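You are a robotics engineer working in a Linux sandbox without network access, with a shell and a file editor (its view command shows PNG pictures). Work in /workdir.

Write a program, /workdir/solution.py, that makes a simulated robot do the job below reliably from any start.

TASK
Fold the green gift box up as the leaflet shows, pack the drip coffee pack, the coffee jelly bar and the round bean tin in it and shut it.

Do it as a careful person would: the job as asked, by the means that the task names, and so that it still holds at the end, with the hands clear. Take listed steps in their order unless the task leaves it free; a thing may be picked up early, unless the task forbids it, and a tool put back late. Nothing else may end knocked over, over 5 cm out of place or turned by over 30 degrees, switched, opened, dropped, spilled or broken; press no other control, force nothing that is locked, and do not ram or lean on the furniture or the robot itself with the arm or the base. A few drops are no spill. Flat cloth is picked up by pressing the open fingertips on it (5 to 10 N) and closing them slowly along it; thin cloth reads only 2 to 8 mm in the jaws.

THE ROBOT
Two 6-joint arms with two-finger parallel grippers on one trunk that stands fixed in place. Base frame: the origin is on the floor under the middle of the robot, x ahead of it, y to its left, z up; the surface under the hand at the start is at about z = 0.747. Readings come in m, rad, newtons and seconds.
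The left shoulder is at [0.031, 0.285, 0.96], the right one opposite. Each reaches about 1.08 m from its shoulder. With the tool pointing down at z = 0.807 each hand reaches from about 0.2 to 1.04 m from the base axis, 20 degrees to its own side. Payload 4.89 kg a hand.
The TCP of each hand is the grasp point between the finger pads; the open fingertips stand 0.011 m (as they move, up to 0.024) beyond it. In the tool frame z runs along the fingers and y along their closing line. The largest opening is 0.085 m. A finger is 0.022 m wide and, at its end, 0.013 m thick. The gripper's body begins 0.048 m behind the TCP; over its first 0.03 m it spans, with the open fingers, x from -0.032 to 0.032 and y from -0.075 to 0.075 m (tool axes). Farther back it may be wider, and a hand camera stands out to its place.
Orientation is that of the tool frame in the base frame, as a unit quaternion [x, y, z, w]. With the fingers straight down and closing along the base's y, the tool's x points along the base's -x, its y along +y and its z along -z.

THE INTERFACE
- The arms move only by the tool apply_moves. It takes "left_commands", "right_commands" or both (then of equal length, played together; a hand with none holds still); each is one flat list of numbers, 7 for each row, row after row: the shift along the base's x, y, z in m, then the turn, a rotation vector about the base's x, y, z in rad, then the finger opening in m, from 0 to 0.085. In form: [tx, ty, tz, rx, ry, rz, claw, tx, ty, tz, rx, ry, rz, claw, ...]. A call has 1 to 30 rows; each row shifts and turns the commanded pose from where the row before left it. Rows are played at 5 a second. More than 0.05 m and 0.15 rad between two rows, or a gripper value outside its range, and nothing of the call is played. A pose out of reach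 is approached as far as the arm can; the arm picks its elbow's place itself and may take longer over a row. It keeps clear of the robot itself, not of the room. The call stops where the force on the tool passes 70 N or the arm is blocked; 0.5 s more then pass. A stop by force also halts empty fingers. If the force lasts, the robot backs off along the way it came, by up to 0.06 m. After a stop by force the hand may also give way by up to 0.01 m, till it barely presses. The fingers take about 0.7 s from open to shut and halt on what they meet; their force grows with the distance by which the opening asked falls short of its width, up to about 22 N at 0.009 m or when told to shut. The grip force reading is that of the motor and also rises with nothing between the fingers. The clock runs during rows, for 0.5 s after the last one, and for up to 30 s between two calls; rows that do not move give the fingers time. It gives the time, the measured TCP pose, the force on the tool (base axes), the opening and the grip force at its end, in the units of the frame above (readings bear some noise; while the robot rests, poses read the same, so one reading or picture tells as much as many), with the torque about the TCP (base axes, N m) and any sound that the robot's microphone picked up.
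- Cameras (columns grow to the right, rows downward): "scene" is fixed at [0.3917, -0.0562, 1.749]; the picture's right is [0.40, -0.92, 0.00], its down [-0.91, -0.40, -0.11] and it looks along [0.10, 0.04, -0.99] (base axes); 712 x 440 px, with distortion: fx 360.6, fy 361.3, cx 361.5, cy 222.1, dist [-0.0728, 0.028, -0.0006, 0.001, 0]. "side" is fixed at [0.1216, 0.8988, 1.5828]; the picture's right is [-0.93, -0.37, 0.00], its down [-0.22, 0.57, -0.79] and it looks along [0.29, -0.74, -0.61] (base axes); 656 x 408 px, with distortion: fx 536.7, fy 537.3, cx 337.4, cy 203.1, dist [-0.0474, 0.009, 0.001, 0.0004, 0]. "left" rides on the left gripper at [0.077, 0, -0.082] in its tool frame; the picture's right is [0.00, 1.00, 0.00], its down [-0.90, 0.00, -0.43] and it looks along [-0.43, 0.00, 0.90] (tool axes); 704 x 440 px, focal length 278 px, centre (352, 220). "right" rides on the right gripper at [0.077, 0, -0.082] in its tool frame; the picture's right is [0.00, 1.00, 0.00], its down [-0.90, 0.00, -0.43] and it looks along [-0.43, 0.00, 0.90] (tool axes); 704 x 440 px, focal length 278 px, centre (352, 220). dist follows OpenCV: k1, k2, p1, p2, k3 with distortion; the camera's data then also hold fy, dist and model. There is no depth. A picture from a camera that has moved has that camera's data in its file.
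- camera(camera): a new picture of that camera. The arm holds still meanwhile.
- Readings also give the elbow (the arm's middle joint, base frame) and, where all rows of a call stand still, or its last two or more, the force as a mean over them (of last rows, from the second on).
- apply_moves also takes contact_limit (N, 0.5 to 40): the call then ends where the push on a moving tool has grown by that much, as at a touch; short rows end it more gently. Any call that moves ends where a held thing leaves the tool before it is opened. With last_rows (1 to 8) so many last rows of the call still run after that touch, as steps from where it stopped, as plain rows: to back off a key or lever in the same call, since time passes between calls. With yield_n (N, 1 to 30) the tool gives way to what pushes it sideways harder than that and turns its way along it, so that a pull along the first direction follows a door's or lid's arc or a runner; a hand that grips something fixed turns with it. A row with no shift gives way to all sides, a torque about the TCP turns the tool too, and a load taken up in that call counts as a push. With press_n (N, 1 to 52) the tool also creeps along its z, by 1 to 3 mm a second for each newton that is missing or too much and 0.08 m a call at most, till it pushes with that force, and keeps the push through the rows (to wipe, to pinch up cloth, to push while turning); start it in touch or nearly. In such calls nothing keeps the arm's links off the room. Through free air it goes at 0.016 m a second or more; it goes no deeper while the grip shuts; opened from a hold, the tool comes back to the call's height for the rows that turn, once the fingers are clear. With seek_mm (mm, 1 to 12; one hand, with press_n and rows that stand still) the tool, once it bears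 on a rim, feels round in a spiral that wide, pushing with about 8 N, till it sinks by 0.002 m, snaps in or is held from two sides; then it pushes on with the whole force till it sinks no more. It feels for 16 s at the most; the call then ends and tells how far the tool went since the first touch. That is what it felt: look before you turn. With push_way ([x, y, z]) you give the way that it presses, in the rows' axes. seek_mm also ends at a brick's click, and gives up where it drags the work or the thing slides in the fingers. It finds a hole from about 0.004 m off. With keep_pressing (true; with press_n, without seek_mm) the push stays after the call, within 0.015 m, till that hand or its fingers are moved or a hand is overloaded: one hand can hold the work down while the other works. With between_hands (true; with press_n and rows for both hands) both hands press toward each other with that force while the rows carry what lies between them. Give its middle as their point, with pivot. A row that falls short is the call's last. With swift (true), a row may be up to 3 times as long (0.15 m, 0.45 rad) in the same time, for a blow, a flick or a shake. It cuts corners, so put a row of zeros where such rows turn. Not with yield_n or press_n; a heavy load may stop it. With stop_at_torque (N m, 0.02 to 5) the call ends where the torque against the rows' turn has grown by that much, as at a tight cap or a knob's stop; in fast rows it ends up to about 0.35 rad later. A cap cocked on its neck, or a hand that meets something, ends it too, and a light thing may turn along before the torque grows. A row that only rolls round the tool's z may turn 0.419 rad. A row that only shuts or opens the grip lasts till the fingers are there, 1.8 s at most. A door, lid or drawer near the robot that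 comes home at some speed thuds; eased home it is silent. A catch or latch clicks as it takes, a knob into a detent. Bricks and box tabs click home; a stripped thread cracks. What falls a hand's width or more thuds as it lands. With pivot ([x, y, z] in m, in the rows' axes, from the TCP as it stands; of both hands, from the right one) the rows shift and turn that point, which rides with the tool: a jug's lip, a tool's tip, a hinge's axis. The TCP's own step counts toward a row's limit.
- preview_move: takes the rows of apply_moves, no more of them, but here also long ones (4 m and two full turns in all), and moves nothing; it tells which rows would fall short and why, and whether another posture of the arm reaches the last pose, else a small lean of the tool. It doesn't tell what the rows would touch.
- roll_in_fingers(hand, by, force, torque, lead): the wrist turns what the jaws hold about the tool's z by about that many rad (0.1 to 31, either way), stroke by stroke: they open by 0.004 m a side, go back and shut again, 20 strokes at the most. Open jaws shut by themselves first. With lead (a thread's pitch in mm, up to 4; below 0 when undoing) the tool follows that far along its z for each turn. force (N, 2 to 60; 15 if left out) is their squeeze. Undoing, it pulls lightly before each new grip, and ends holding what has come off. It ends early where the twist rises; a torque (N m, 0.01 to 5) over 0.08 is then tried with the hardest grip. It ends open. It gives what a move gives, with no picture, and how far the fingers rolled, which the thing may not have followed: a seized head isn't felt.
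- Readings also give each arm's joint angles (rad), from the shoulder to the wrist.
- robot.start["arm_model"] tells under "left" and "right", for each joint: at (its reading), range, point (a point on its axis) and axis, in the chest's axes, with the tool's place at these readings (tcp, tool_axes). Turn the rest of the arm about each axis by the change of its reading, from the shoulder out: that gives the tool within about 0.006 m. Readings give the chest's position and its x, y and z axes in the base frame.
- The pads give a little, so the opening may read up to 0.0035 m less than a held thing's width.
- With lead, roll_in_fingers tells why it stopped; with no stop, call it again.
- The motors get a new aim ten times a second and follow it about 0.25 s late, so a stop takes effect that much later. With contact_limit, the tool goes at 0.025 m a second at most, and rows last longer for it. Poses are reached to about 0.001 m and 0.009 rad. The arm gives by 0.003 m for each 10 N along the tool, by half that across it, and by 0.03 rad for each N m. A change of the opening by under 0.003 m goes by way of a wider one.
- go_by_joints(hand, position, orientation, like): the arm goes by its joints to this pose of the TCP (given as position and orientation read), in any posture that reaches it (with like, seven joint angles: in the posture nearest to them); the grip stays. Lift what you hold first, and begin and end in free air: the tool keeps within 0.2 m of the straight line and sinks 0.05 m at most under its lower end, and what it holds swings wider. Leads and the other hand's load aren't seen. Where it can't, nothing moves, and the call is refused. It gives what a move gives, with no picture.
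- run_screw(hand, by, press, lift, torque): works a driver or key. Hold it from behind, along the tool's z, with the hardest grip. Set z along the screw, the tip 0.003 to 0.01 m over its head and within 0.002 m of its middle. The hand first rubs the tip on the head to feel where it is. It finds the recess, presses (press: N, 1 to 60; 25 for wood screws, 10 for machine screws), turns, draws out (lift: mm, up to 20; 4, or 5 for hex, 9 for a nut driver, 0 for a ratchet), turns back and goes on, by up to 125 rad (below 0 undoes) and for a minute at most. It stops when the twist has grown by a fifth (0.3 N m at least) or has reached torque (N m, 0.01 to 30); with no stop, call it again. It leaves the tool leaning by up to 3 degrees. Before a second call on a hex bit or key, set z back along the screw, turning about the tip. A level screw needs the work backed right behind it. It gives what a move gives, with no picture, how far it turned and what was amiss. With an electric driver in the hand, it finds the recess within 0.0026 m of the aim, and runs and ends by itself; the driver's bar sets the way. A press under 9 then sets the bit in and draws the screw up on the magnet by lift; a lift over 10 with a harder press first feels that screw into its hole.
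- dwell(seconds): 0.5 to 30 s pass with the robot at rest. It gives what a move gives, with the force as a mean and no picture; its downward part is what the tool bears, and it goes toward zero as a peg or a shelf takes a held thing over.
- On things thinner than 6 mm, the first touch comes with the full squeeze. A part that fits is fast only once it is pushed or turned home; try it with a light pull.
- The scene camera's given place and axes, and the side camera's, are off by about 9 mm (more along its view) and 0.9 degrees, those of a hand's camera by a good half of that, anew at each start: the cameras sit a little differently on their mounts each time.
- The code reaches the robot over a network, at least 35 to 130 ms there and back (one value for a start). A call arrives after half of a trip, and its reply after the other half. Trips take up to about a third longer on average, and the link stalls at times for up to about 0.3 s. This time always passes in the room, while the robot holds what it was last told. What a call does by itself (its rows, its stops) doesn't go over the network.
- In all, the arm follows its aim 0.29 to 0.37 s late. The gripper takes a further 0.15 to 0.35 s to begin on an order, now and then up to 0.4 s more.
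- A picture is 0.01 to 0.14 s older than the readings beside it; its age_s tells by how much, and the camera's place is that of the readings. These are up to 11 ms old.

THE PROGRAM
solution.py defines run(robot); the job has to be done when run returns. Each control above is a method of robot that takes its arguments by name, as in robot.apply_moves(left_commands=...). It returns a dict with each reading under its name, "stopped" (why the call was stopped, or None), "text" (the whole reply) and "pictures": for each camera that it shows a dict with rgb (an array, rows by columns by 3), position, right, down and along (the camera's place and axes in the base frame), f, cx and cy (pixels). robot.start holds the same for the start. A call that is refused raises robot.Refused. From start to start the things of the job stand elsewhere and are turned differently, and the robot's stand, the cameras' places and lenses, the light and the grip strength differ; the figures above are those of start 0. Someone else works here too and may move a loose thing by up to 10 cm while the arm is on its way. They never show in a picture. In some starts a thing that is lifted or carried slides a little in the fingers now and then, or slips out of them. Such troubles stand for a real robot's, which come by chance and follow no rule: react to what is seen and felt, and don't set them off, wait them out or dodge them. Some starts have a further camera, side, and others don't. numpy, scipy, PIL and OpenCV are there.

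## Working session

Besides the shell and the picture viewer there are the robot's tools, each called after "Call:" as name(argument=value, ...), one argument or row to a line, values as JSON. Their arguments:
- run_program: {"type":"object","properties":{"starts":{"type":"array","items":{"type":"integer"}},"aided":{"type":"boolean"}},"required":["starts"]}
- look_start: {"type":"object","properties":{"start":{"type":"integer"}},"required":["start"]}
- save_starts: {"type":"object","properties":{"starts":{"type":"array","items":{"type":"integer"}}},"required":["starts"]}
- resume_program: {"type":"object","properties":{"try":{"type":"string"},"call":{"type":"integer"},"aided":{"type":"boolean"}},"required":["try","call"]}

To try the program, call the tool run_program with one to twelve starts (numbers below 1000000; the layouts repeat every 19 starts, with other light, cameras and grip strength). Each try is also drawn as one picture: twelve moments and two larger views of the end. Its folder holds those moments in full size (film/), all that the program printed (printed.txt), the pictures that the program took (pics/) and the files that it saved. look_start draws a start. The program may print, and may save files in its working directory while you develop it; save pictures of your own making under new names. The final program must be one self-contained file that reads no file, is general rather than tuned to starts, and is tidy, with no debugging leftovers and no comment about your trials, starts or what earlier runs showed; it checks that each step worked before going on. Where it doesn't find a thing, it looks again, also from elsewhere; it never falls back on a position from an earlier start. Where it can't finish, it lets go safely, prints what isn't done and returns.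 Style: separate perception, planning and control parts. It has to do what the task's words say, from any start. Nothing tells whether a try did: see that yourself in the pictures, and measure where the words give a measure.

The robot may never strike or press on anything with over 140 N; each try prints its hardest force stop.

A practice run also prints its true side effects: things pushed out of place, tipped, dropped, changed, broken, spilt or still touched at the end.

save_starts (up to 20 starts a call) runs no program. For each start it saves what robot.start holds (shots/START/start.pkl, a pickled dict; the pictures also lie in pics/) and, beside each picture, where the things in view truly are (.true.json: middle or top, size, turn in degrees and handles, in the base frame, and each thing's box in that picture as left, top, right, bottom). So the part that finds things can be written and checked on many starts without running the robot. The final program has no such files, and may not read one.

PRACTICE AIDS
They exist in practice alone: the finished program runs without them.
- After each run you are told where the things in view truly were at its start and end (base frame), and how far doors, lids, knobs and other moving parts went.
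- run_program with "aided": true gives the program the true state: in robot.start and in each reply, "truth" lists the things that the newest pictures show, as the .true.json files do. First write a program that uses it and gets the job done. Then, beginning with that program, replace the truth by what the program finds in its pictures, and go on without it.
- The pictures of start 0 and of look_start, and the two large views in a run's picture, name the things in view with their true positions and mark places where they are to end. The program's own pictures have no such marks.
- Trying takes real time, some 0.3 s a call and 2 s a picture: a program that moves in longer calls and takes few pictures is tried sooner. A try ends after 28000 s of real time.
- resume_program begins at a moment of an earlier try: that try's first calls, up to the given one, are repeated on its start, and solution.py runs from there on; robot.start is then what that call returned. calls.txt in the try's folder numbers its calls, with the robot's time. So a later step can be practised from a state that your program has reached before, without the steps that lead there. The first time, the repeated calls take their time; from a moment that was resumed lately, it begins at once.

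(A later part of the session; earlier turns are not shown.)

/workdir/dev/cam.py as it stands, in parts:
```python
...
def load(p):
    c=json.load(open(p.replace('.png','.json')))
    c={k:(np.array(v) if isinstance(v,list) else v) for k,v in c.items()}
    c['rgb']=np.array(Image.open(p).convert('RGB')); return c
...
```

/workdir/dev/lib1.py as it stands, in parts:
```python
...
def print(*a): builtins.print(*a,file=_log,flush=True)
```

```bash
cd /workdir; cat dev/steps3.py dev/steps4.py solution.py dev/l.sh dev/mont.py
```

```text
exec(open('/workdir/dev/steps2.py').read())
LN=['back wall','lid','tuck flap','left lid wing','right lid wing']
def pack(b,h,name,wid,v,push=None,depth=0.015):
    snap(b,'scene','left','right'); B=tb(b); t=b.truth[name]; c=A(*t['centre']); a=rad(t['yaw']); a=(a-B.ang+np.pi/2)%np.pi-np.pi/2+B.ang
    if 'tin' in name: a=B.ang
    G=Box(c,a); top=t['size'][2]; z=top-depth; w=min(0.085,wid+0.025)
    go(b,h,[pad(G,(0,0,0.18),D,w),pad(G,(0,0,0.04),D,w)]); go(b,h,pad(G,(0,0,z+ext(wid)-ext(w)),D,w),v=0.1)
    p=b.cmd[h]; go(b,h,p.sh([0,0,0],0.0),hold=3); print(name,t['size'],b.r[h+'_width'])
    at=lambda v,z,w=0.0: P(pad(B,(0,v,z),D,wid).tip,B.R*D,w)
    go(b,h,[b.cmd[h].sh([0,0,0.14]),at(v,0.14),at(v,z+0.02)]); print(b.force(h))
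    go(b,h,at(v,z+0.001),v=0.04,contact_limit=4); print(loc(B,b.meas(h).tip))
    go(b,h,b.cmd[h].sh([0,0,0],wid+0.005),hold=2); go(b,h,b.cmd[h].sh([0,0,0.035]),v=0.1)
    if push is not None:
        s=np.sign(push); f=lambda v,z: pad(B,(0,v-s*(wid/2+0.013),z),D,0)
        go(b,h,[f(v-s*0.004,0.045),f(v-s*0.004,0.006)],v=0.1); go(b,h,f(push,0.006),v=0.05); go(b,h,[f(push-s*0.003,0.006),f(push-s*0.003,0.05)],v=0.1)
    go(b,h,[b.cmd[h].sh([0,0,0.1]),pad(B,(-0.05,SG[h]*0.25,0.22),D,0.085)]); resync(b,h); snap(b,'scene'); print(name,loc(B,A(*b.truth[name]['centre'])),b.truth[name]['yaw']-deg(B.ang))
HG=A(0.0594,0,0.0647)
def lidax(phi): f=rad(phi); return A(-np.sin(f),0,np.cos(f)),A(-np.cos(f),0,-np.sin(f))
def tuck_pinch(B,h,phi=-4,tau=0,w=0.0,r=0.03,lean=25):
    s=SG[h]; a,n=lidax(phi); rr=Rv(V,-(phi+tau))
    return pad(B,HG+a*0.11+V*s*0.03+rr.apply([0,0,r]),rr*Rv(U,-s*lean)*frame((0,0,-1),(0,s,0)),w)
def wing_pose(B,s,phi,om,r=0.036,d=0.068,lean=50):
    a,n=lidax(phi); w=rad(om); rot=ori(s,lean,0,90); m=-n*np.cos(w)+s*V*np.sin(w)
    return pad(B,HG+a*d+s*V*0.0825+(s*V*np.cos(w)+n*np.sin(w))*r+m*(support(rot,m)+0.00075),rot,0)
def park(b,B,h): return pad(B,(-0.03,SG[h]*0.25,0.25),D,0)
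def wing(b,h,tuck=False):
    s=SG[h]; o=OTHER[h]; B=tb(b)
    go(b,o,[park(b,B,o).sh([0,0,0.05]),tuck_pinch(B,o,w=0.07,r=0.1),tuck_pinch(B,o,w=0.07)]); go(b,o,tuck_pinch(B,o),hold=3); print(b.r[o+'_width'])
    p=[wing_pose(B,s,-4,om) for om in(-20,0,22,45,67,90,110)]
    go(b,h,[park(b,B,h),p[0].sh(B.d(0,s*0.06,0.02)),p[0]]); go(b,h,p[1:],v=0.1); dwell(b,3); snap(b,'scene'); b.show('wing',LN)
    go(b,h,[p[-2],p[-3],p[-4].sh(B.d(0,s*0.02,0)),p[-4].sh(B.d(0,s*0.08,0.03))])
    if tuck:
        go(b,o,[tuck_pinch(B,o,f,t) for f,t in((-6,25),(-10,50),(-14,75),(-18,100),(-20,115))],v=0.12); dwell(b,4); snap(b,'scene'); b.show('tuck',LN)
        go(b,o,[tuck_pinch(B,o,f,t) for f,t in((-15,95),(-8,65))],v=0.12)
    a=(-8,65) if tuck else (-4,0)
    go(b,o,tuck_pinch(B,o,*a,w=0.05),hold=2); go(b,o,[tuck_pinch(B,o,*a,w=0.05,r=0.1),park(b,B,o)]); snap(b,'scene'); b.show('free',LN)
def enter(b):
    B=tb(b); two=lambda q,**k: b.move(*[[wing_pose(B,SG[h],*x).sh(B.d(0,SG[h]*dv,0)) for *x,dv in q] for h in HANDS],**k)
    two([(-4,50,0.07),(-4,50,0.012)])
    two([(-4,50,0),(-4,67,0),(-4,85,0),(-4,102,0)],v=0.06); b.show('in',LN)
    two([(f,102,0) for f in(8,20,32)],v=0.06); snap(b,'scene'); b.show('32',LN)
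    two([(f,100,0) for f in(40,48)],v=0.06); dwell(b,5); snap(b,'scene'); b.show('48',LN)
    two([(48,85,0.004),(48,80,0.07)],v=0.1); snap(b,'scene'); b.show('free',LN)
    b.move(*[park(b,B,h) for h in HANDS])
def lid_finger(B,h,phi,gap=0,d=0.075):
    s=SG[h]; a,n=lidax(phi); rot=ori(s,30,0,90)
    return pad(B,HG+a*d+s*V*0.04-n*(support(rot,-n)+0.00075+gap),rot,0)
def tuck_finger(B,h,phi,tau,gap=0,r=0.033):
    s=SG[h]; a,n=lidax(phi); t,m=lidax(phi+tau); rot=Rv(Z,-s*35)*Rv(V,-55)*frame((0,0,-1),(1,0,0))
    rot=ori(s,35,45,0)
    return pad(B,HG+a*0.11+t*r+s*V*0.025-m*(support(rot,-m)+0.00075+gap),rot,0)
def shut(b):
    B=tb(b); h,o=HANDS; f0=ang(b,'lid')+ang(b,'back wall')-90; t0=ang(b,'tuck flap')
    b.move([tuck_finger(B,h,f0,t0,0.06),tuck_finger(B,h,f0,t0,0.008)],[lid_finger(B,o,f0,0.05),lid_finger(B,o,f0,0.008)])
    two=lambda q,**k: b.move([tuck_finger(B,h,f,t,0,r) for f,t,r in q],[lid_finger(B,o,f) for f,t,r in q],**k)
    two([(f0,t0,0.033),(f0,85,0.033),(max(f0,40),105,0.033),(48,118,0.033)],v=0.06); snap(b,'scene'); b.show('48',LN)
    two([(56,117,0.032),(63,114,0.029),(69,108,0.022)],v=0.05); snap(b,'scene'); b.show('69',LN)
    go(b,h,[b.cmd[h].sh(B.d(-0.03,0,0.01)),park(b,B,h)])
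    go(b,o,[lid_finger(B,o,f) for f in(78,87)],v=0.05); go(b,o,b.cmd[o],hold=5,press_n=5,push_way=[0,0,-1],keep_pressing=True); dwell(b,8); b.show('down',LN)
    release(b,o); go(b,o,park(b,B,o)); snap(b,'scene'); b.show('free',LN); dwell(b,10); snap(b,'scene'); b.show('free',LN)
exec(open('/workdir/dev/steps3.py').read())
_m=open('/workdir/dev/model.py').read().split('\n',2)[2]
exec(_m)
def on(B,an,n,pt,z,x,w=0.0):
    M,t=frames(an)[n]; return pad(B,M@A(*pt)+t,R.from_matrix(M)*frame(z,x),w)
BASE=dict(front=90,back=90,Lfe=90,Rfe=90,Lbe=90,Rbe=90,Lout=90,Rout=90,Ltop=90,Rtop=90,Lin=90,Rin=90)
WN=['front wall','back wall','left wall top','right wall top','left inner wall','right inner wall']
def home(b):
    B=tb(b)
    at=lambda h,z,v=0.088: pad(B,(0.0,SG[h]*v,z),ori(SG[h],15,12,0),0)
    b.move(*[[at(h,0.2,0.2),at(h,0.09)] for h in HANDS]); b.move(*[at(h,0.072) for h in HANDS],v=0.05)
    for h in HANDS:
        for f in(8,16,25):
            go(b,h,b.cmd[h],hold=6,press_n=f,push_way=[0,0,-1]); b.show(f'home{f}',WN,[h]); print(loc(B,b.meas(h).tip))
        release(b,h)
    b.move(*[at(h,0.2,0.2) for h in HANDS]); snap(b,'scene'); b.show('free',WN)
def fork(B,h,back,phi,om,w,up=0,lam=5):
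    s=SG[h]; n=h[0].upper()+'wing'; l=rad(lam)
    return on(B,dict(back=back,lid=phi,**{n:om}),n,(0.190+up,s*0.1155,0),(-np.cos(l),-s*np.sin(l),0),(0,s,0),w)
def wings(b,top=100):
    B=tb(b); bk=ang(b,'back wall'); f0=ang(b,'lid')
    two=lambda q,**k: b.move(*[[fork(B,h,bk,*x) for x in q] for h in HANDS],**k)
    b.move(*[pad(B,(0,SG[h]*0.2,0.25),D,0.04) for h in HANDS])
    two([(f0,0,0.04,0.06),(f0,0,0.04,0.03)]); two([(f0,0,0.04)],v=0.1); two([(f0,0,0.005)],hold=3); b.show('fork',LN)
    two([(f0,o,0.005) for o in(20,40,60,80,top)],v=0.1,om=0.6); snap(b,'scene'); b.show('fold',LN)
    two([(f0,94,0.005)]); two([(f0,94,0.0)],hold=3); b.show('pinch',LN); print(b.r['left_width'],b.r['right_width'])
    two([(f,94,0.0) for f in(15,30)],v=0.08); b.show('30',LN)
    two([(f,93,0.0) for f in(38,45)],v=0.08); dwell(b,6); snap(b,'scene'); b.show('45',LN)
    two([(45,93,0.012)],hold=3); b.show('open',LN)
    two([(45,93,0.012,0.05)],v=0.08); two([(45,93,0.012,0.11)]); b.move(*[park(b,B,h) for h in HANDS]); snap(b,'scene'); b.show('free',LN)
def ang(b,n): return b.truth[n]['now'] if n in b.truth else {'back wall':84,'front wall':89}.get(n,0)
def wings(b,top=100):
    B=tb(b); bk=ang(b,'back wall'); f0=ang(b,'lid'); e=90-bk
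    two=lambda q,**k: b.move(*[[fork(B,h,bk,*x) for x in q] for h in HANDS],**k)
    b.move(*[pad(B,(0,SG[h]*0.2,0.25),D,0.04) for h in HANDS])
    two([(f0,0,0.04,0.06),(f0,0,0.04,0.03)]); two([(f0,0,0.04)],v=0.1); two([(f0,0,0.005)],hold=3)
    two([(f0,o,0.005) for o in(20,40,60,80,top)],v=0.1,om=0.6)
    two([(f0,94,0.005)]); two([(f0,94,0.0)],hold=3)
    two([(f+e,94,0.0) for f in(10,20,30,35)],v=0.08); snap(b,'scene'); b.show('38',LN)
    def leave(h,f):
        s=SG[h]; q=lambda up,dv: fork(B,h,bk,f+e,93,0.03,up).sh(B.d(0,s*dv,0))
        go(b,h,q(0,0.001),hold=2); go(b,h,q(0,0.008),v=0.05); go(b,h,[q(0.045,0.008),q(0.06,0.09)],v=0.12)
    leave("left",35); snap(b,'scene'); b.show('one',LN)
    prop(b,B,'left'); snap(b,'scene'); b.show('prop',LN)
    go(b,'right',fork(B,'right',bk,41+e,94,0.0),v=0.05); dwell(b,4); b.show('44',LN)
    leave("right",41); snap(b,'scene'); b.show('none',LN)
def prop_pose(B,h,dv=0,dz=0):
    s=SG[h]; rot=ori(s,50,0,0); return pad(B,A(-0.035,s*(0.088+dv),0.0675+dz)+rot.apply([0,-s*0.0065,0])*1,rot,0)
def prop(b,B,h):
    go(b,h,[prop_pose(B,h,0.07,0.03),prop_pose(B,h,0.025,0.004)]); go(b,h,prop_pose(B,h,0,0.003),v=0.05)
    go(b,h,b.cmd[h],hold=6,press_n=10,push_way=[0,0,-1],keep_pressing=True); print(loc(B,b.meas(h).tip))
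def vee(B,h,bk,phi,tau,r,tilt,w,gap=0,v=0.01,side=10):
    s=SG[h]; M,t=frames(dict(back=bk,lid=phi+90-bk,tuck=tau))['tuck']; out=M@A(0,0,-1)
    rot=Rv(V,-tilt)*Rv(U,-s*side)*frame((0,0,-1),(0,s,0))
    p=M@A(0.23+r,s*v,0)+t+out*(0.00075+gap)
    y=rot.apply([0,1,0]); y*=-np.sign(y@U)
    low=min(0,(y*0.0065)@out)-0.011*abs(rot.apply([1,0,0])@out)
    return pad(B,p-out*low,rot,w,-U)
def tuck(b,h='right'):
    B=tb(b); bk=ang(b,'back wall'); o=OTHER[h]; f0=ang(b,'lid')+bk-90; w=0.05
    go(b,h,[vee(B,h,bk,f0,0,0.04,20,w,0.04).sh(B.d(0,SG[h]*0.13,0.02)),vee(B,h,bk,f0,0,0.04,20,w,0.03)])
    go(b,h,[vee(B,h,bk,f,t,0.04,20,w) for f,t in((f0,0),(38,10),(38,30),(38,50))],v=0.08); snap(b,'scene'); b.show('50',LN)
    go(b,h,[vee(B,h,bk,38,t,0.04,20,w) for t in(70,90)],v=0.08); snap(b,'scene'); b.show('90',LN)
    go(b,h,[vee(B,h,bk,38,t,0.04,25,w) for t in(110,125,135)],v=0.08); dwell(b,7); snap(b,'scene'); b.show('135',LN)
    go(b,h,[vee(B,h,bk,38,t,0.037,20,w) for t in(115,95)],v=0.08); b.show('95',LN)
    go(b,o,b.cmd[o].sh(B.d(0,SG[o]*0.006,0.008)),v=0.05); go(b,o,b.cmd[o].sh(B.d(-0.01,SG[o]*0.08,0.04))); resync(b,o); snap(b,'scene',o); b.show('noprop',LN)
def corner(B,h,bk,phi,tau,r=0.036,v=0.0):
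    s=SG[h]; F=frames(dict(back=bk,lid=phi+90-bk,tuck=tau)); M,t=F['tuck']; p=M@A(0.23+r,s*v,-0.00075)+t; M,t=F['lid']; q=M@A(0.23-r,s*v,-0.00075)+t
    y=unit(q-p); return pad(B,(p+q)/2,frame(np.cross(y,V)*-1 if np.cross(y,V)[2]>0 else np.cross(y,V),(0,s,0)),np.linalg.norm(q-p))
def close(b,h='right'):
    B=tb(b); bk=ang(b,'back wall')
    for f,t in((40,105),(46,112),(52,116),(58,114),(64,108),(68,102)):
        go(b,h,corner(B,h,bk,f,t),v=0.05,hold=2); snap(b,'scene'); b.show(f'{f},{t}',LN,[h])
    p=b.cmd[h]; go(b,h,p.sh([0,0,0.0],0.06),hold=2); go(b,h,p.sh([0,0,0.06],0.06)); snap(b,'scene'); b.show('off',LN,[h])
    top=lambda z,u=-0.03: pad(B,(u,0,z),ori(SG[h],10,10,0),0)
    go(b,h,top(0.13)); go(b,h,top(0.072),v=0.05); go(b,h,b.cmd[h],hold=6,press_n=8,push_way=[0,0,-1],keep_pressing=True); dwell(b,8); snap(b,'scene'); b.show('down',LN,[h])
    release(b,h); go(b,h,park(b,B,h)); snap(b,'scene'); b.show('free',LN); dwell(b,10); snap(b,'scene',*HANDS); b.show('free',LN)
def wings(b,top=100):
    B=tb(b); bk=ang(b,'back wall'); f0=ang(b,'lid'); e=90-bk; up=0.009
    two=lambda q,**k: b.move(*[[fork(B,h,bk,*x) for x in q] for h in HANDS],**k)
    b.move(*[pad(B,(0,SG[h]*0.2,0.25),D,0.04) for h in HANDS])
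    two([(f0,0,0.04,0.06),(f0,0,0.04,0.03)]); two([(f0,0,0.04,up)],v=0.1); two([(f0,0,0.005,up)],hold=3)
    two([(f0,o,0.005,up) for o in(20,40,60,80,top)],v=0.1,om=0.6)
    two([(f0,94,0.005,up)]); two([(f0,94,0.0,up)],hold=3)
    two([(f+e,93,0.0,up) for f in(10,20,30,40,50,59)],v=0.08); dwell(b,8); snap(b,'scene'); b.show('59',LN)
    two([(f+e,93,0.0,up) for f in(48,38)],v=0.08)
    q=lambda u,dv: [fork(B,h,bk,38+e,93,0.03,up+u).sh(B.d(0,SG[h]*dv,0)) for h in HANDS]
    b.move(*q(0,0.001),hold=2); b.move(*q(0,0.008),v=0.05); b.show('open',LN); b.move(*q(0.04,0.008),v=0.1); b.move(*q(0.055,0.09)); snap(b,'scene'); b.show('none',LN)
    assert ang(b,'left lid wing')>75
    B=tb(b); prop(b,B,'left'); snap(b,'scene'); b.show('prop',LN)
def prop_pose(B,h,dv=0,dz=0):
    s=SG[h]; rot=ori(s,50,0,0); return pad(B,A(-0.038,s*(0.088+dv),0.0675+dz)+rot.apply([0,-s*0.0065,0])*1,rot,0)
def wings(b,top=100):
    B=tb(b); bk=ang(b,'back wall'); f0=ang(b,'lid'); e=90-bk; up=0.009
    two=lambda q,**k: b.move(*[[fork(B,h,bk,*x) for x in q] for h in HANDS],**k)
    b.move(*[pad(B,(0,SG[h]*0.2,0.25),D,0.04) for h in HANDS])
    two([(f0,0,0.04,0.06),(f0,0,0.04,0.03)]); two([(f0,0,0.04,up)],v=0.1); two([(f0,0,0.005,up)],hold=3)
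    two([(f0,o,0.005,up) for o in(20,40,60,80,top)],v=0.1,om=0.6)
    two([(f0,94,0.005,up)]); two([(f0,94,0.0,up)],hold=3)
    bk=89; e=1
    two([(f+e,93,0.0,up) for f in(10,20,30,40,50,59)],v=0.08); dwell(b,8); snap(b,'scene'); b.show('59',LN)
    two([(f+e,93,0.0,up) for f in(48,38,29)],v=0.08)
    def leave(h,f):
        s=SG[h]; q=lambda u,dv: fork(B,h,bk,f+e,93,0.03,up+u).sh(B.d(0,s*dv,0))
        go(b,h,q(0,0.001),hold=2); go(b,h,q(0,0.008),v=0.05); go(b,h,[q(0.04,0.008),q(0.055,0.09)],v=0.12)
    leave('left',29); snap(b,'scene'); b.show('one',LN); B1=tb(b); print(loc(B,B1.c))
    prop(b,B1,'left'); snap(b,'scene'); b.show('prop',LN)
    go(b,'right',fork(B,'right',bk,35+e,93,0.0,up),v=0.05); b.show('35',LN)
    leave('right',35); snap(b,'scene'); b.show('none',LN); b.truth['back wall']={'now':89}
    assert ang(b,'left lid wing')>75
def prop_pose(B,h,dv=0,dz=0):
    s=SG[h]; rot=ori(s,50,0,0); return pad(B,A(-0.037,s*(0.088+dv),0.0675+dz)+rot.apply([0,-s*0.0065,0])*1,rot,0)
exec(open('/workdir/dev/steps4.py').read())
def run(robot):
    b=Bot(robot); B=tb(b); N=['front wall','back wall']
    h='left' if np.sin(B.ang)<0.1 else 'right'; o=OTHER[h]; s=SG[h]
    v0=0.04*np.sign(B.d(0,1,0)[1]*s)
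    cam=A(0,1,0)*np.sign(B.d(0,1,0)@A(-1,0.6*s,0))
    rot=Rv(V,-2)*frame((0,0,-1),cam)
    at=lambda u,z,w=0.08: pad(B,(u,v0,z),rot,w,-U)
    away=unit(B.d(1,0,0)*0.5+A(0,-s,0)); hr=Rv(np.cross(Z,away),30)*D
    H=pad(Box(B.p(0.085,v0,0),0),(0,0,0.0015+support(hr,Z)),hr,0)
    b.move(**{h:at(-0.124,0.12),o:H.sh([0,0,0.1])}); go(b,o,H.sh([0,0,0.012])); go(b,o,H.sh([0,0,0.002]),v=0.05)
    go(b,o,b.cmd[o],hold=6,press_n=4,push_way=[0,0,-1],keep_pressing=True)
    go(b,h,at(-0.124,0.012)); go(b,h,at(-0.124,-0.002),v=0.04,hold=1); b.show('down',N); print(loc(B,b.meas(h).tip))
    go(b,h,at(-0.116,-0.002),v=0.03,hold=1); b.show('edge',N); print(loc(B,tb(b).c))
    go(b,h,[at(-0.112,0.003),at(-0.106,0.012)],v=0.04,hold=1); print(loc(B,tb(b).c)); b.show('12',N)
    go(b,h,[at(-0.098,0.022),at(-0.088,0.03)],v=0.04,hold=1); print(loc(B,tb(b).c)); b.show('30',N)
    go(b,h,[at(-0.07,0.03),at(-0.05,0.028,0.04)],v=0.06,hold=1); print(loc(B,tb(b).c)); b.show('up',N)
    snap(b,h); release(b,o)
#!/bin/bash
/workdir/dev/last.sh $1 | sed 's/left /L/g; s/right /R/g; s/ wall=/=/g; s/  */ /g; s/\[ /[/g; s/ \]/]/g' | sed -E "s/box \[[^]]*\]/box/" | cut -c1-230
import sys
from PIL import Image
def mont(files,out,cols=2,scale=1.0):
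    ims=[Image.open(f).convert('RGB') if isinstance(f,str) else f for f in files]
    ims=[i.resize((int(i.width*scale),int(i.height*scale)),Image.LANCZOS) for i in ims]
    w=max(i.width for i in ims);h=max(i.height for i in ims)
    W=Image.new('RGB',(w*cols,h*((len(ims)+cols-1)//cols)))
    for j,i in enumerate(ims): W.paste(i,((j%cols)*w,(j//cols)*h))
    W.save(out)
if __name__=='__main__':
    mont(sys.argv[4:],sys.argv[1],int(sys.argv[2]),float(sys.argv[3]))
```

View /workdir/start0/pics/000_scene.png

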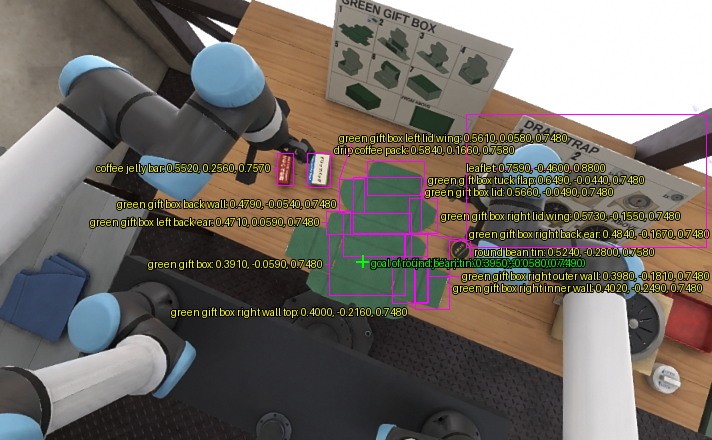

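```bash
cd /workdir; ls shots/15 shots/15/pics; python3 dev/mont.py dev/m.png 2 1.0 shots/15/pics/000_scene.png shots/15/pics/000_left.png shots/15/pics/000_right.png shots/5/pics/000_scene.png; cat shots/15/pics/000_left.true.json | head -c 2500; cat shots/15/pics/000_left.json
```

```text
shots/15:
pics
start.pkl

shots/15/pics:
000_left.json
000_left.png
000_left.true.json
000_right.json
000_right.png
000_right.true.json
000_scene.json
000_scene.png
000_scene.true.json
000_side.json
000_side.png
000_side.true.json
{"time_s": 0.0, "things": [{"name": "green gift box", "centre": [0.583, 0.046, 0.748], "size": [0.181, 0.112, 0.002], "yaw": -78.0, "tilt": 0, "foot_top_z": [0.747, 0.749], "box": [21, 118, 186, 222]}, {"name": "drip coffee pack", "centre": [0.548, 0.461, 0.758], "size": [0.085, 0.052, 0.022], "yaw": -125.0, "tilt": 0, "foot_top_z": [0.747, 0.769], "box": [372, 112, 450, 186]}, {"name": "green gift box inside", "top": [0.587, 0.047, 0.749], "size": [0.142, 0.086], "yaw": -78.0}, {"name": "coffee jelly bar", "centre": [0.465, 0.262, 0.757], "size": [0.09, 0.032, 0.02], "yaw": -102.0, "tilt": 0, "foot_top_z": [0.747, 0.767], "box": [204, 53, 289, 102]}, {"name": "round bean tin", "centre": [0.531, -0.242, 0.758], "size": [0.055, 0.055, 0.022], "yaw": 24.0, "tilt": 0, "foot_top_z": [0.747, 0.769]}, {"name": "green gift box right front ear", "centre": [0.521, -0.082, 0.748], "handles": [[0.529, -0.1, 0.748]], "moves": "turns", "axis": [-0.98, -0.2, 0.0], "pivot": [0.514, -0.058, 0.748], "now": -0.0, "shut_open": [90.0, 0.0], "box": [0, 116, 21, 150]}, {"name": "green gift box right outer wall", "centre": [0.608, -0.074, 0.748], "moves": "turns", "axis": [-0.98, -0.2, 0.0], "pivot": [0.601, -0.043, 0.748], "now": -0.0, "shut_open": [90.0, 0.0], "box": [0, 147, 74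, 230]}, {"name": "green gift box right wall top", "centre": [0.615, -0.108, 0.748], "moves": "turns", "axis": [-0.98, -0.2, 0.0], "pivot": [0.614, -0.105, 0.748], "now": 0.0, "shut_open": [90.0, 0.0], "box": [0, 184, 35, 229]}, {"name": "green gift box right inner wall", "centre": [0.622, -0.141, 0.748], "handles": [[0.627, -0.164, 0.748]], "moves": "turns", "axis": [-0.98, -0.2, 0.0], "pivot": [0.615, -0.11, 0.748], "now": 0.0, "shut_open": [90.0, 0.0], "box": [0, 188, 32, 234]}, {"name": "green gift box front wall", "centre": [0.497, 0.028, 0.748], "moves": "turns", "axis": [-0.2, 0.98, 0.0], "pivot": [0.528, 0.035, 0.748], "now": 0.0, "shut_open": [90.0, 0.0], "box": [0, 62, 145, 147]}, {"name": "green gift box right back ear", "centre": [0.691, -0.047, 0.748], "handles": [[0.691, -0.067, 0.748]], "moves": "turns", "axis": [-0.98, -0.2, 0.0], "pivot": [0.688, -0.022, 0.748], "now": 0.0, "shut_open": [90.0, 0.0], "box": [47, 223, 99, 258]}, {"name": "green gift box back wall", "centre": [0.669, 0.064, 0.748], "moves": "turns", "axis": [0.2, -0.98, 0.0], "pivot": [0.638, 0.058, 0.748], "now": -0.0, "shut_open": [90.0, 0.0], "box": [76, 199, 205, 257]}, {"name": "green gift box left inner wall", "centr{"position": [0.4763, 0.3907, 1.1179], "right": [-0.0009, 1.0, 0.0002], "down": [0.9024, 0.0007, 0.431], "along": [0.431, 0.0006, -0.9024], "f": 278.0, "cx": 352.0, "cy": 220.0, "age_s": 0.025}
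```

View /workdir/dev/m.png

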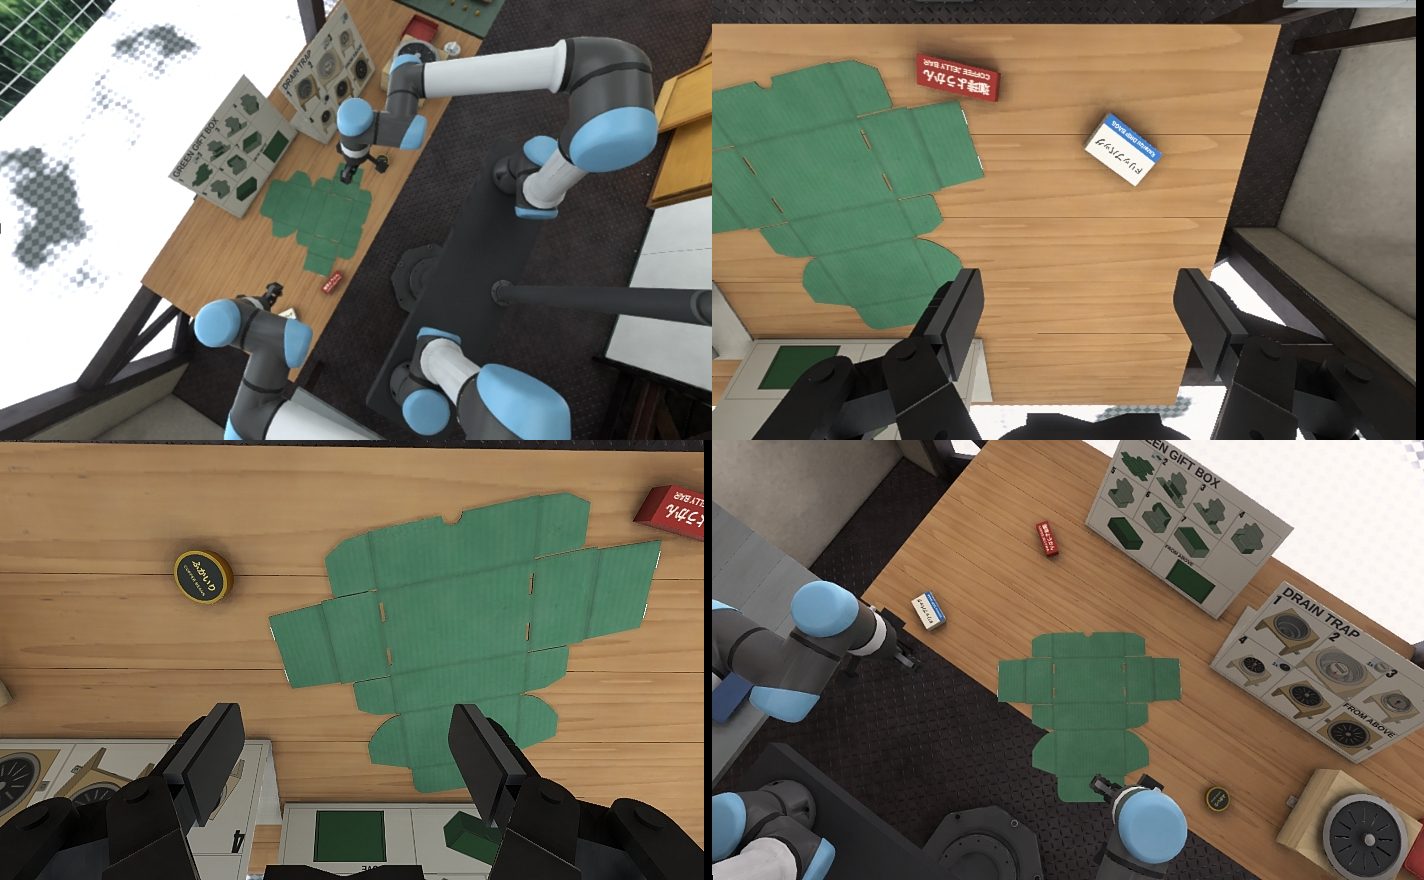

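View /workdir/runs/034_start15/film.png

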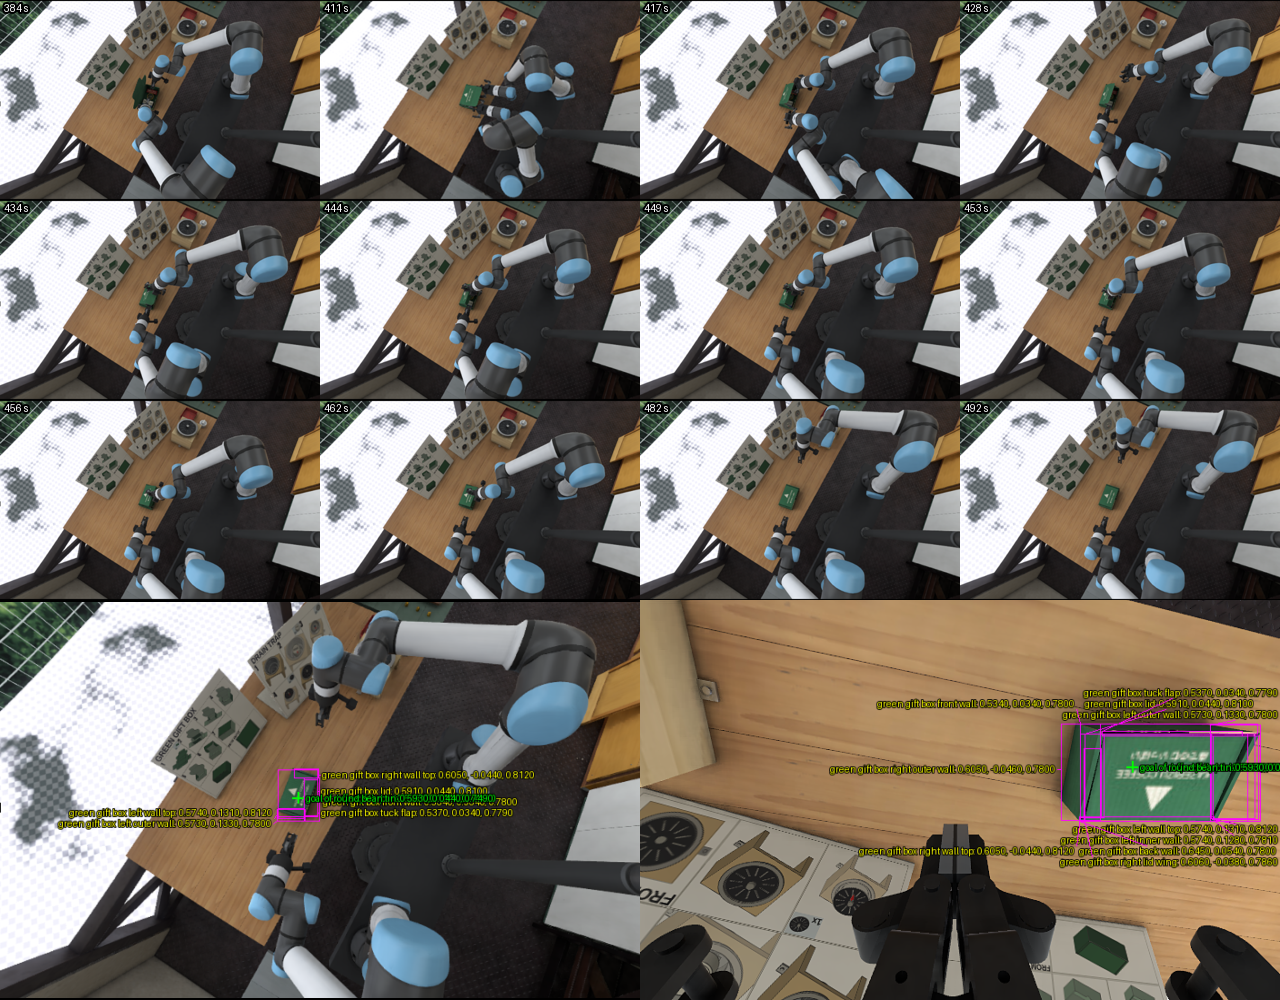

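```bash
cd /workdir; ls runs/034_start15/pics | head -8; for r in runs/02[3-9]* runs/03[0-4]*; do echo -n "$r:$(ls $r/pics/*.png | wc -l) "; done; echo; cat dev/last.sh; python3 - <<'E'
import json,glob,numpy as np,pickle
for s in range(19):
    T={}
    for f in glob.glob(f'shots/{s}/pics/*.true.json'):
        for t in json.load(open(f))['things']: T.setdefault(t['name'],[]); T[t['name']].append(t) if t['centre' if 'centre' in t else 'top'] not in [x.get('centre',x.get('top')) for x in T[t['name']]] else 0
    g=lambda n:[round(x,2) for x in T[n][0]['centre'][:2]]
    st=pickle.load(open(f'shots/{s}/start.pkl','rb'))
    print(s,'box',g('green gift box'),round(T['green gift box'][0]['yaw']+90),'drip',g('drip coffee pack'),'jel',g('coffee jelly bar'),'tin',g('round bean tin'),'leaf',[([round(x,2) for x in t['centre'][:2]],t['yaw']) for t in T.get('leaflet',[])],'L',np.round(st['left_position'],2),'R',np.round(st['right_position'],2))
print(list(T)); print(T['leaflet'])
E
```

```text
285_scene.json
285_scene.png
296_scene.json
296_scene.png
301_scene.json
301_scene.png
302_scene.json
302_scene.png
runs/023_start15:29 runs/024_start15:23 runs/025_start15:13 runs/026_start15:15 runs/027_start15:26 runs/028_start15:14 runs/029_start15:41 runs/030_start15:3 runs/031_start15:6 runs/032_start15:24 runs/033_start15:24 runs/034_start15:25 
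#!/bin/bash
d=$(ls -d /workdir/runs/*/ | sort | tail -${1:-1} | head -1); echo $d; cat $d/log.txt; cat $d/printed.txt | tail -15
0 box [0.39, -0.06] 3 drip [0.58, 0.17] jel [0.55, 0.26] tin [0.52, -0.28] leaf [([0.76, -0.46], -90.0)] L [0.53 0.18 1.07] R [ 0.59 -0.22  0.99]
1 box [0.69, -0.02] -18 drip [0.65, 0.31] jel [0.78, 0.3] tin [0.58, -0.37] leaf [] L [0.57 0.24 1.08] R [ 0.55 -0.23  1.06]
2 box [0.58, 0.06] 4 drip [0.73, 0.29] jel [0.58, 0.31] tin [0.68, -0.26] leaf [] L [0.66 0.35 1.01] R [ 0.67 -0.22  1.  ]
3 box [0.64, 0.1] 18 drip [0.88, 0.34] jel [0.85, 0.2] tin [0.69, -0.2] leaf [] L [0.62 0.33 1.06] R [ 0.6  -0.15  1.02]
4 box [0.59, 0.07] 37 drip [0.66, 0.33] jel [0.76, 0.3] tin [0.69, -0.34] leaf [([0.91, -0.41], -90.0)] L [0.57 0.36 1.09] R [ 0.67 -0.24  0.98]
5 box [0.72, 0.03] 215 drip [0.63, 0.45] jel [0.96, 0.32] tin [0.66, -0.38] leaf [] L [0.51 0.34 1.02] R [ 0.53 -0.17  1.05]
6 box [0.68, 0.07] 44 drip [0.8, 0.4] jel [0.89, 0.4] tin [0.77, -0.2] leaf [] L [0.54 0.33 1.07] R [ 0.59 -0.18  1.09]
7 box [0.7, 0.03] 21 drip [0.67, 0.37] jel [0.81, 0.26] tin [0.64, -0.4] leaf [] L [0.62 0.39 1.07] R [ 0.54 -0.16  0.98]
8 box [0.71, 0.16] 29 drip [0.71, 0.47] jel [0.88, 0.33] tin [0.7, -0.23] leaf [] L [0.62 0.38 1.01] R [ 0.56 -0.06  1.02]
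9 box [0.75, -0.03] 7 drip [0.82, 0.25] jel [0.69, 0.32] tin [0.79, -0.32] leaf [] L [0.53 0.2  1.07] R [ 0.52 -0.2   1.04]
10 box [0.68, -0.05] -8 drip [0.67, 0.26] jel [0.72, 0.35] tin [0.62, -0.37] leaf [] L [0.55 0.23 0.99] R [ 0.7  -0.34  1.03]
11 box [0.5, 0.05] -8 drip [0.68, 0.52] jel [0.65, 0.38] tin [0.5, -0.28] leaf [] L [0.57 0.4  1.04] R [ 0.61 -0.14  0.99]
12 box [0.66, 0.08] -6 drip [0.75, 0.35] jel [0.85, 0.25] tin [0.71, -0.4] leaf [] L [0.53 0.31 1.09] R [ 0.65 -0.25  1.08]
13 box [0.71, 0.08] -39 drip [0.65, 0.27] jel [0.86, 0.33] tin [0.73, -0.37] leaf [] L [0.59 0.3  1.01] R [ 0.66 -0.28  1.  ]
14 box [0.75, -0.01] 54 drip [0.67, 0.21] jel [0.82, 0.33] tin [0.71, -0.3] leaf [] L [0.66 0.28 1.01] R [ 0.6  -0.21  1.  ]
15 box [0.58, 0.05] 12 drip [0.55, 0.46] jel [0.47, 0.26] tin [0.53, -0.24] leaf [] L [0.55 0.39 1.04] R [ 0.55 -0.08  0.99]
16 box [0.6, 0.02] -22 drip [0.55, 0.32] jel [0.68, 0.27] tin [0.53, -0.25] leaf [] L [0.5  0.25 1.08] R [ 0.54 -0.15  1.07]
17 box [0.61, 0.08] 15 drip [0.59, 0.32] jel [0.78, 0.15] tin [0.6, -0.23] leaf [] L [0.53 0.34 1.06] R [ 0.54 -0.15  1.02]
18 box [0.55, 0.04] -59 drip [0.64, 0.28] jel [0.49, 0.37] tin [0.6, -0.31] leaf [] L [0.64 0.35 1.02] R [ 0.59 -0.12  1.  ]
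['green gift box', 'drip coffee pack', 'green gift box inside', 'coffee jelly bar', 'round bean tin', 'green gift box lid', 'green gift box right lid wing', 'green gift box back wall', 'green gift box right back ear', 'green gift box tuck flap', 'green gift box left lid wing', 'green gift box left back ear', 'green gift box right outer wall', 'green gift box right wall top', 'green gift box left front ear', 'green gift box right inner wall']Traceback (most recent call last):
  File "<stdin>", line 9, in <module>
KeyError: 'leaflet'
```

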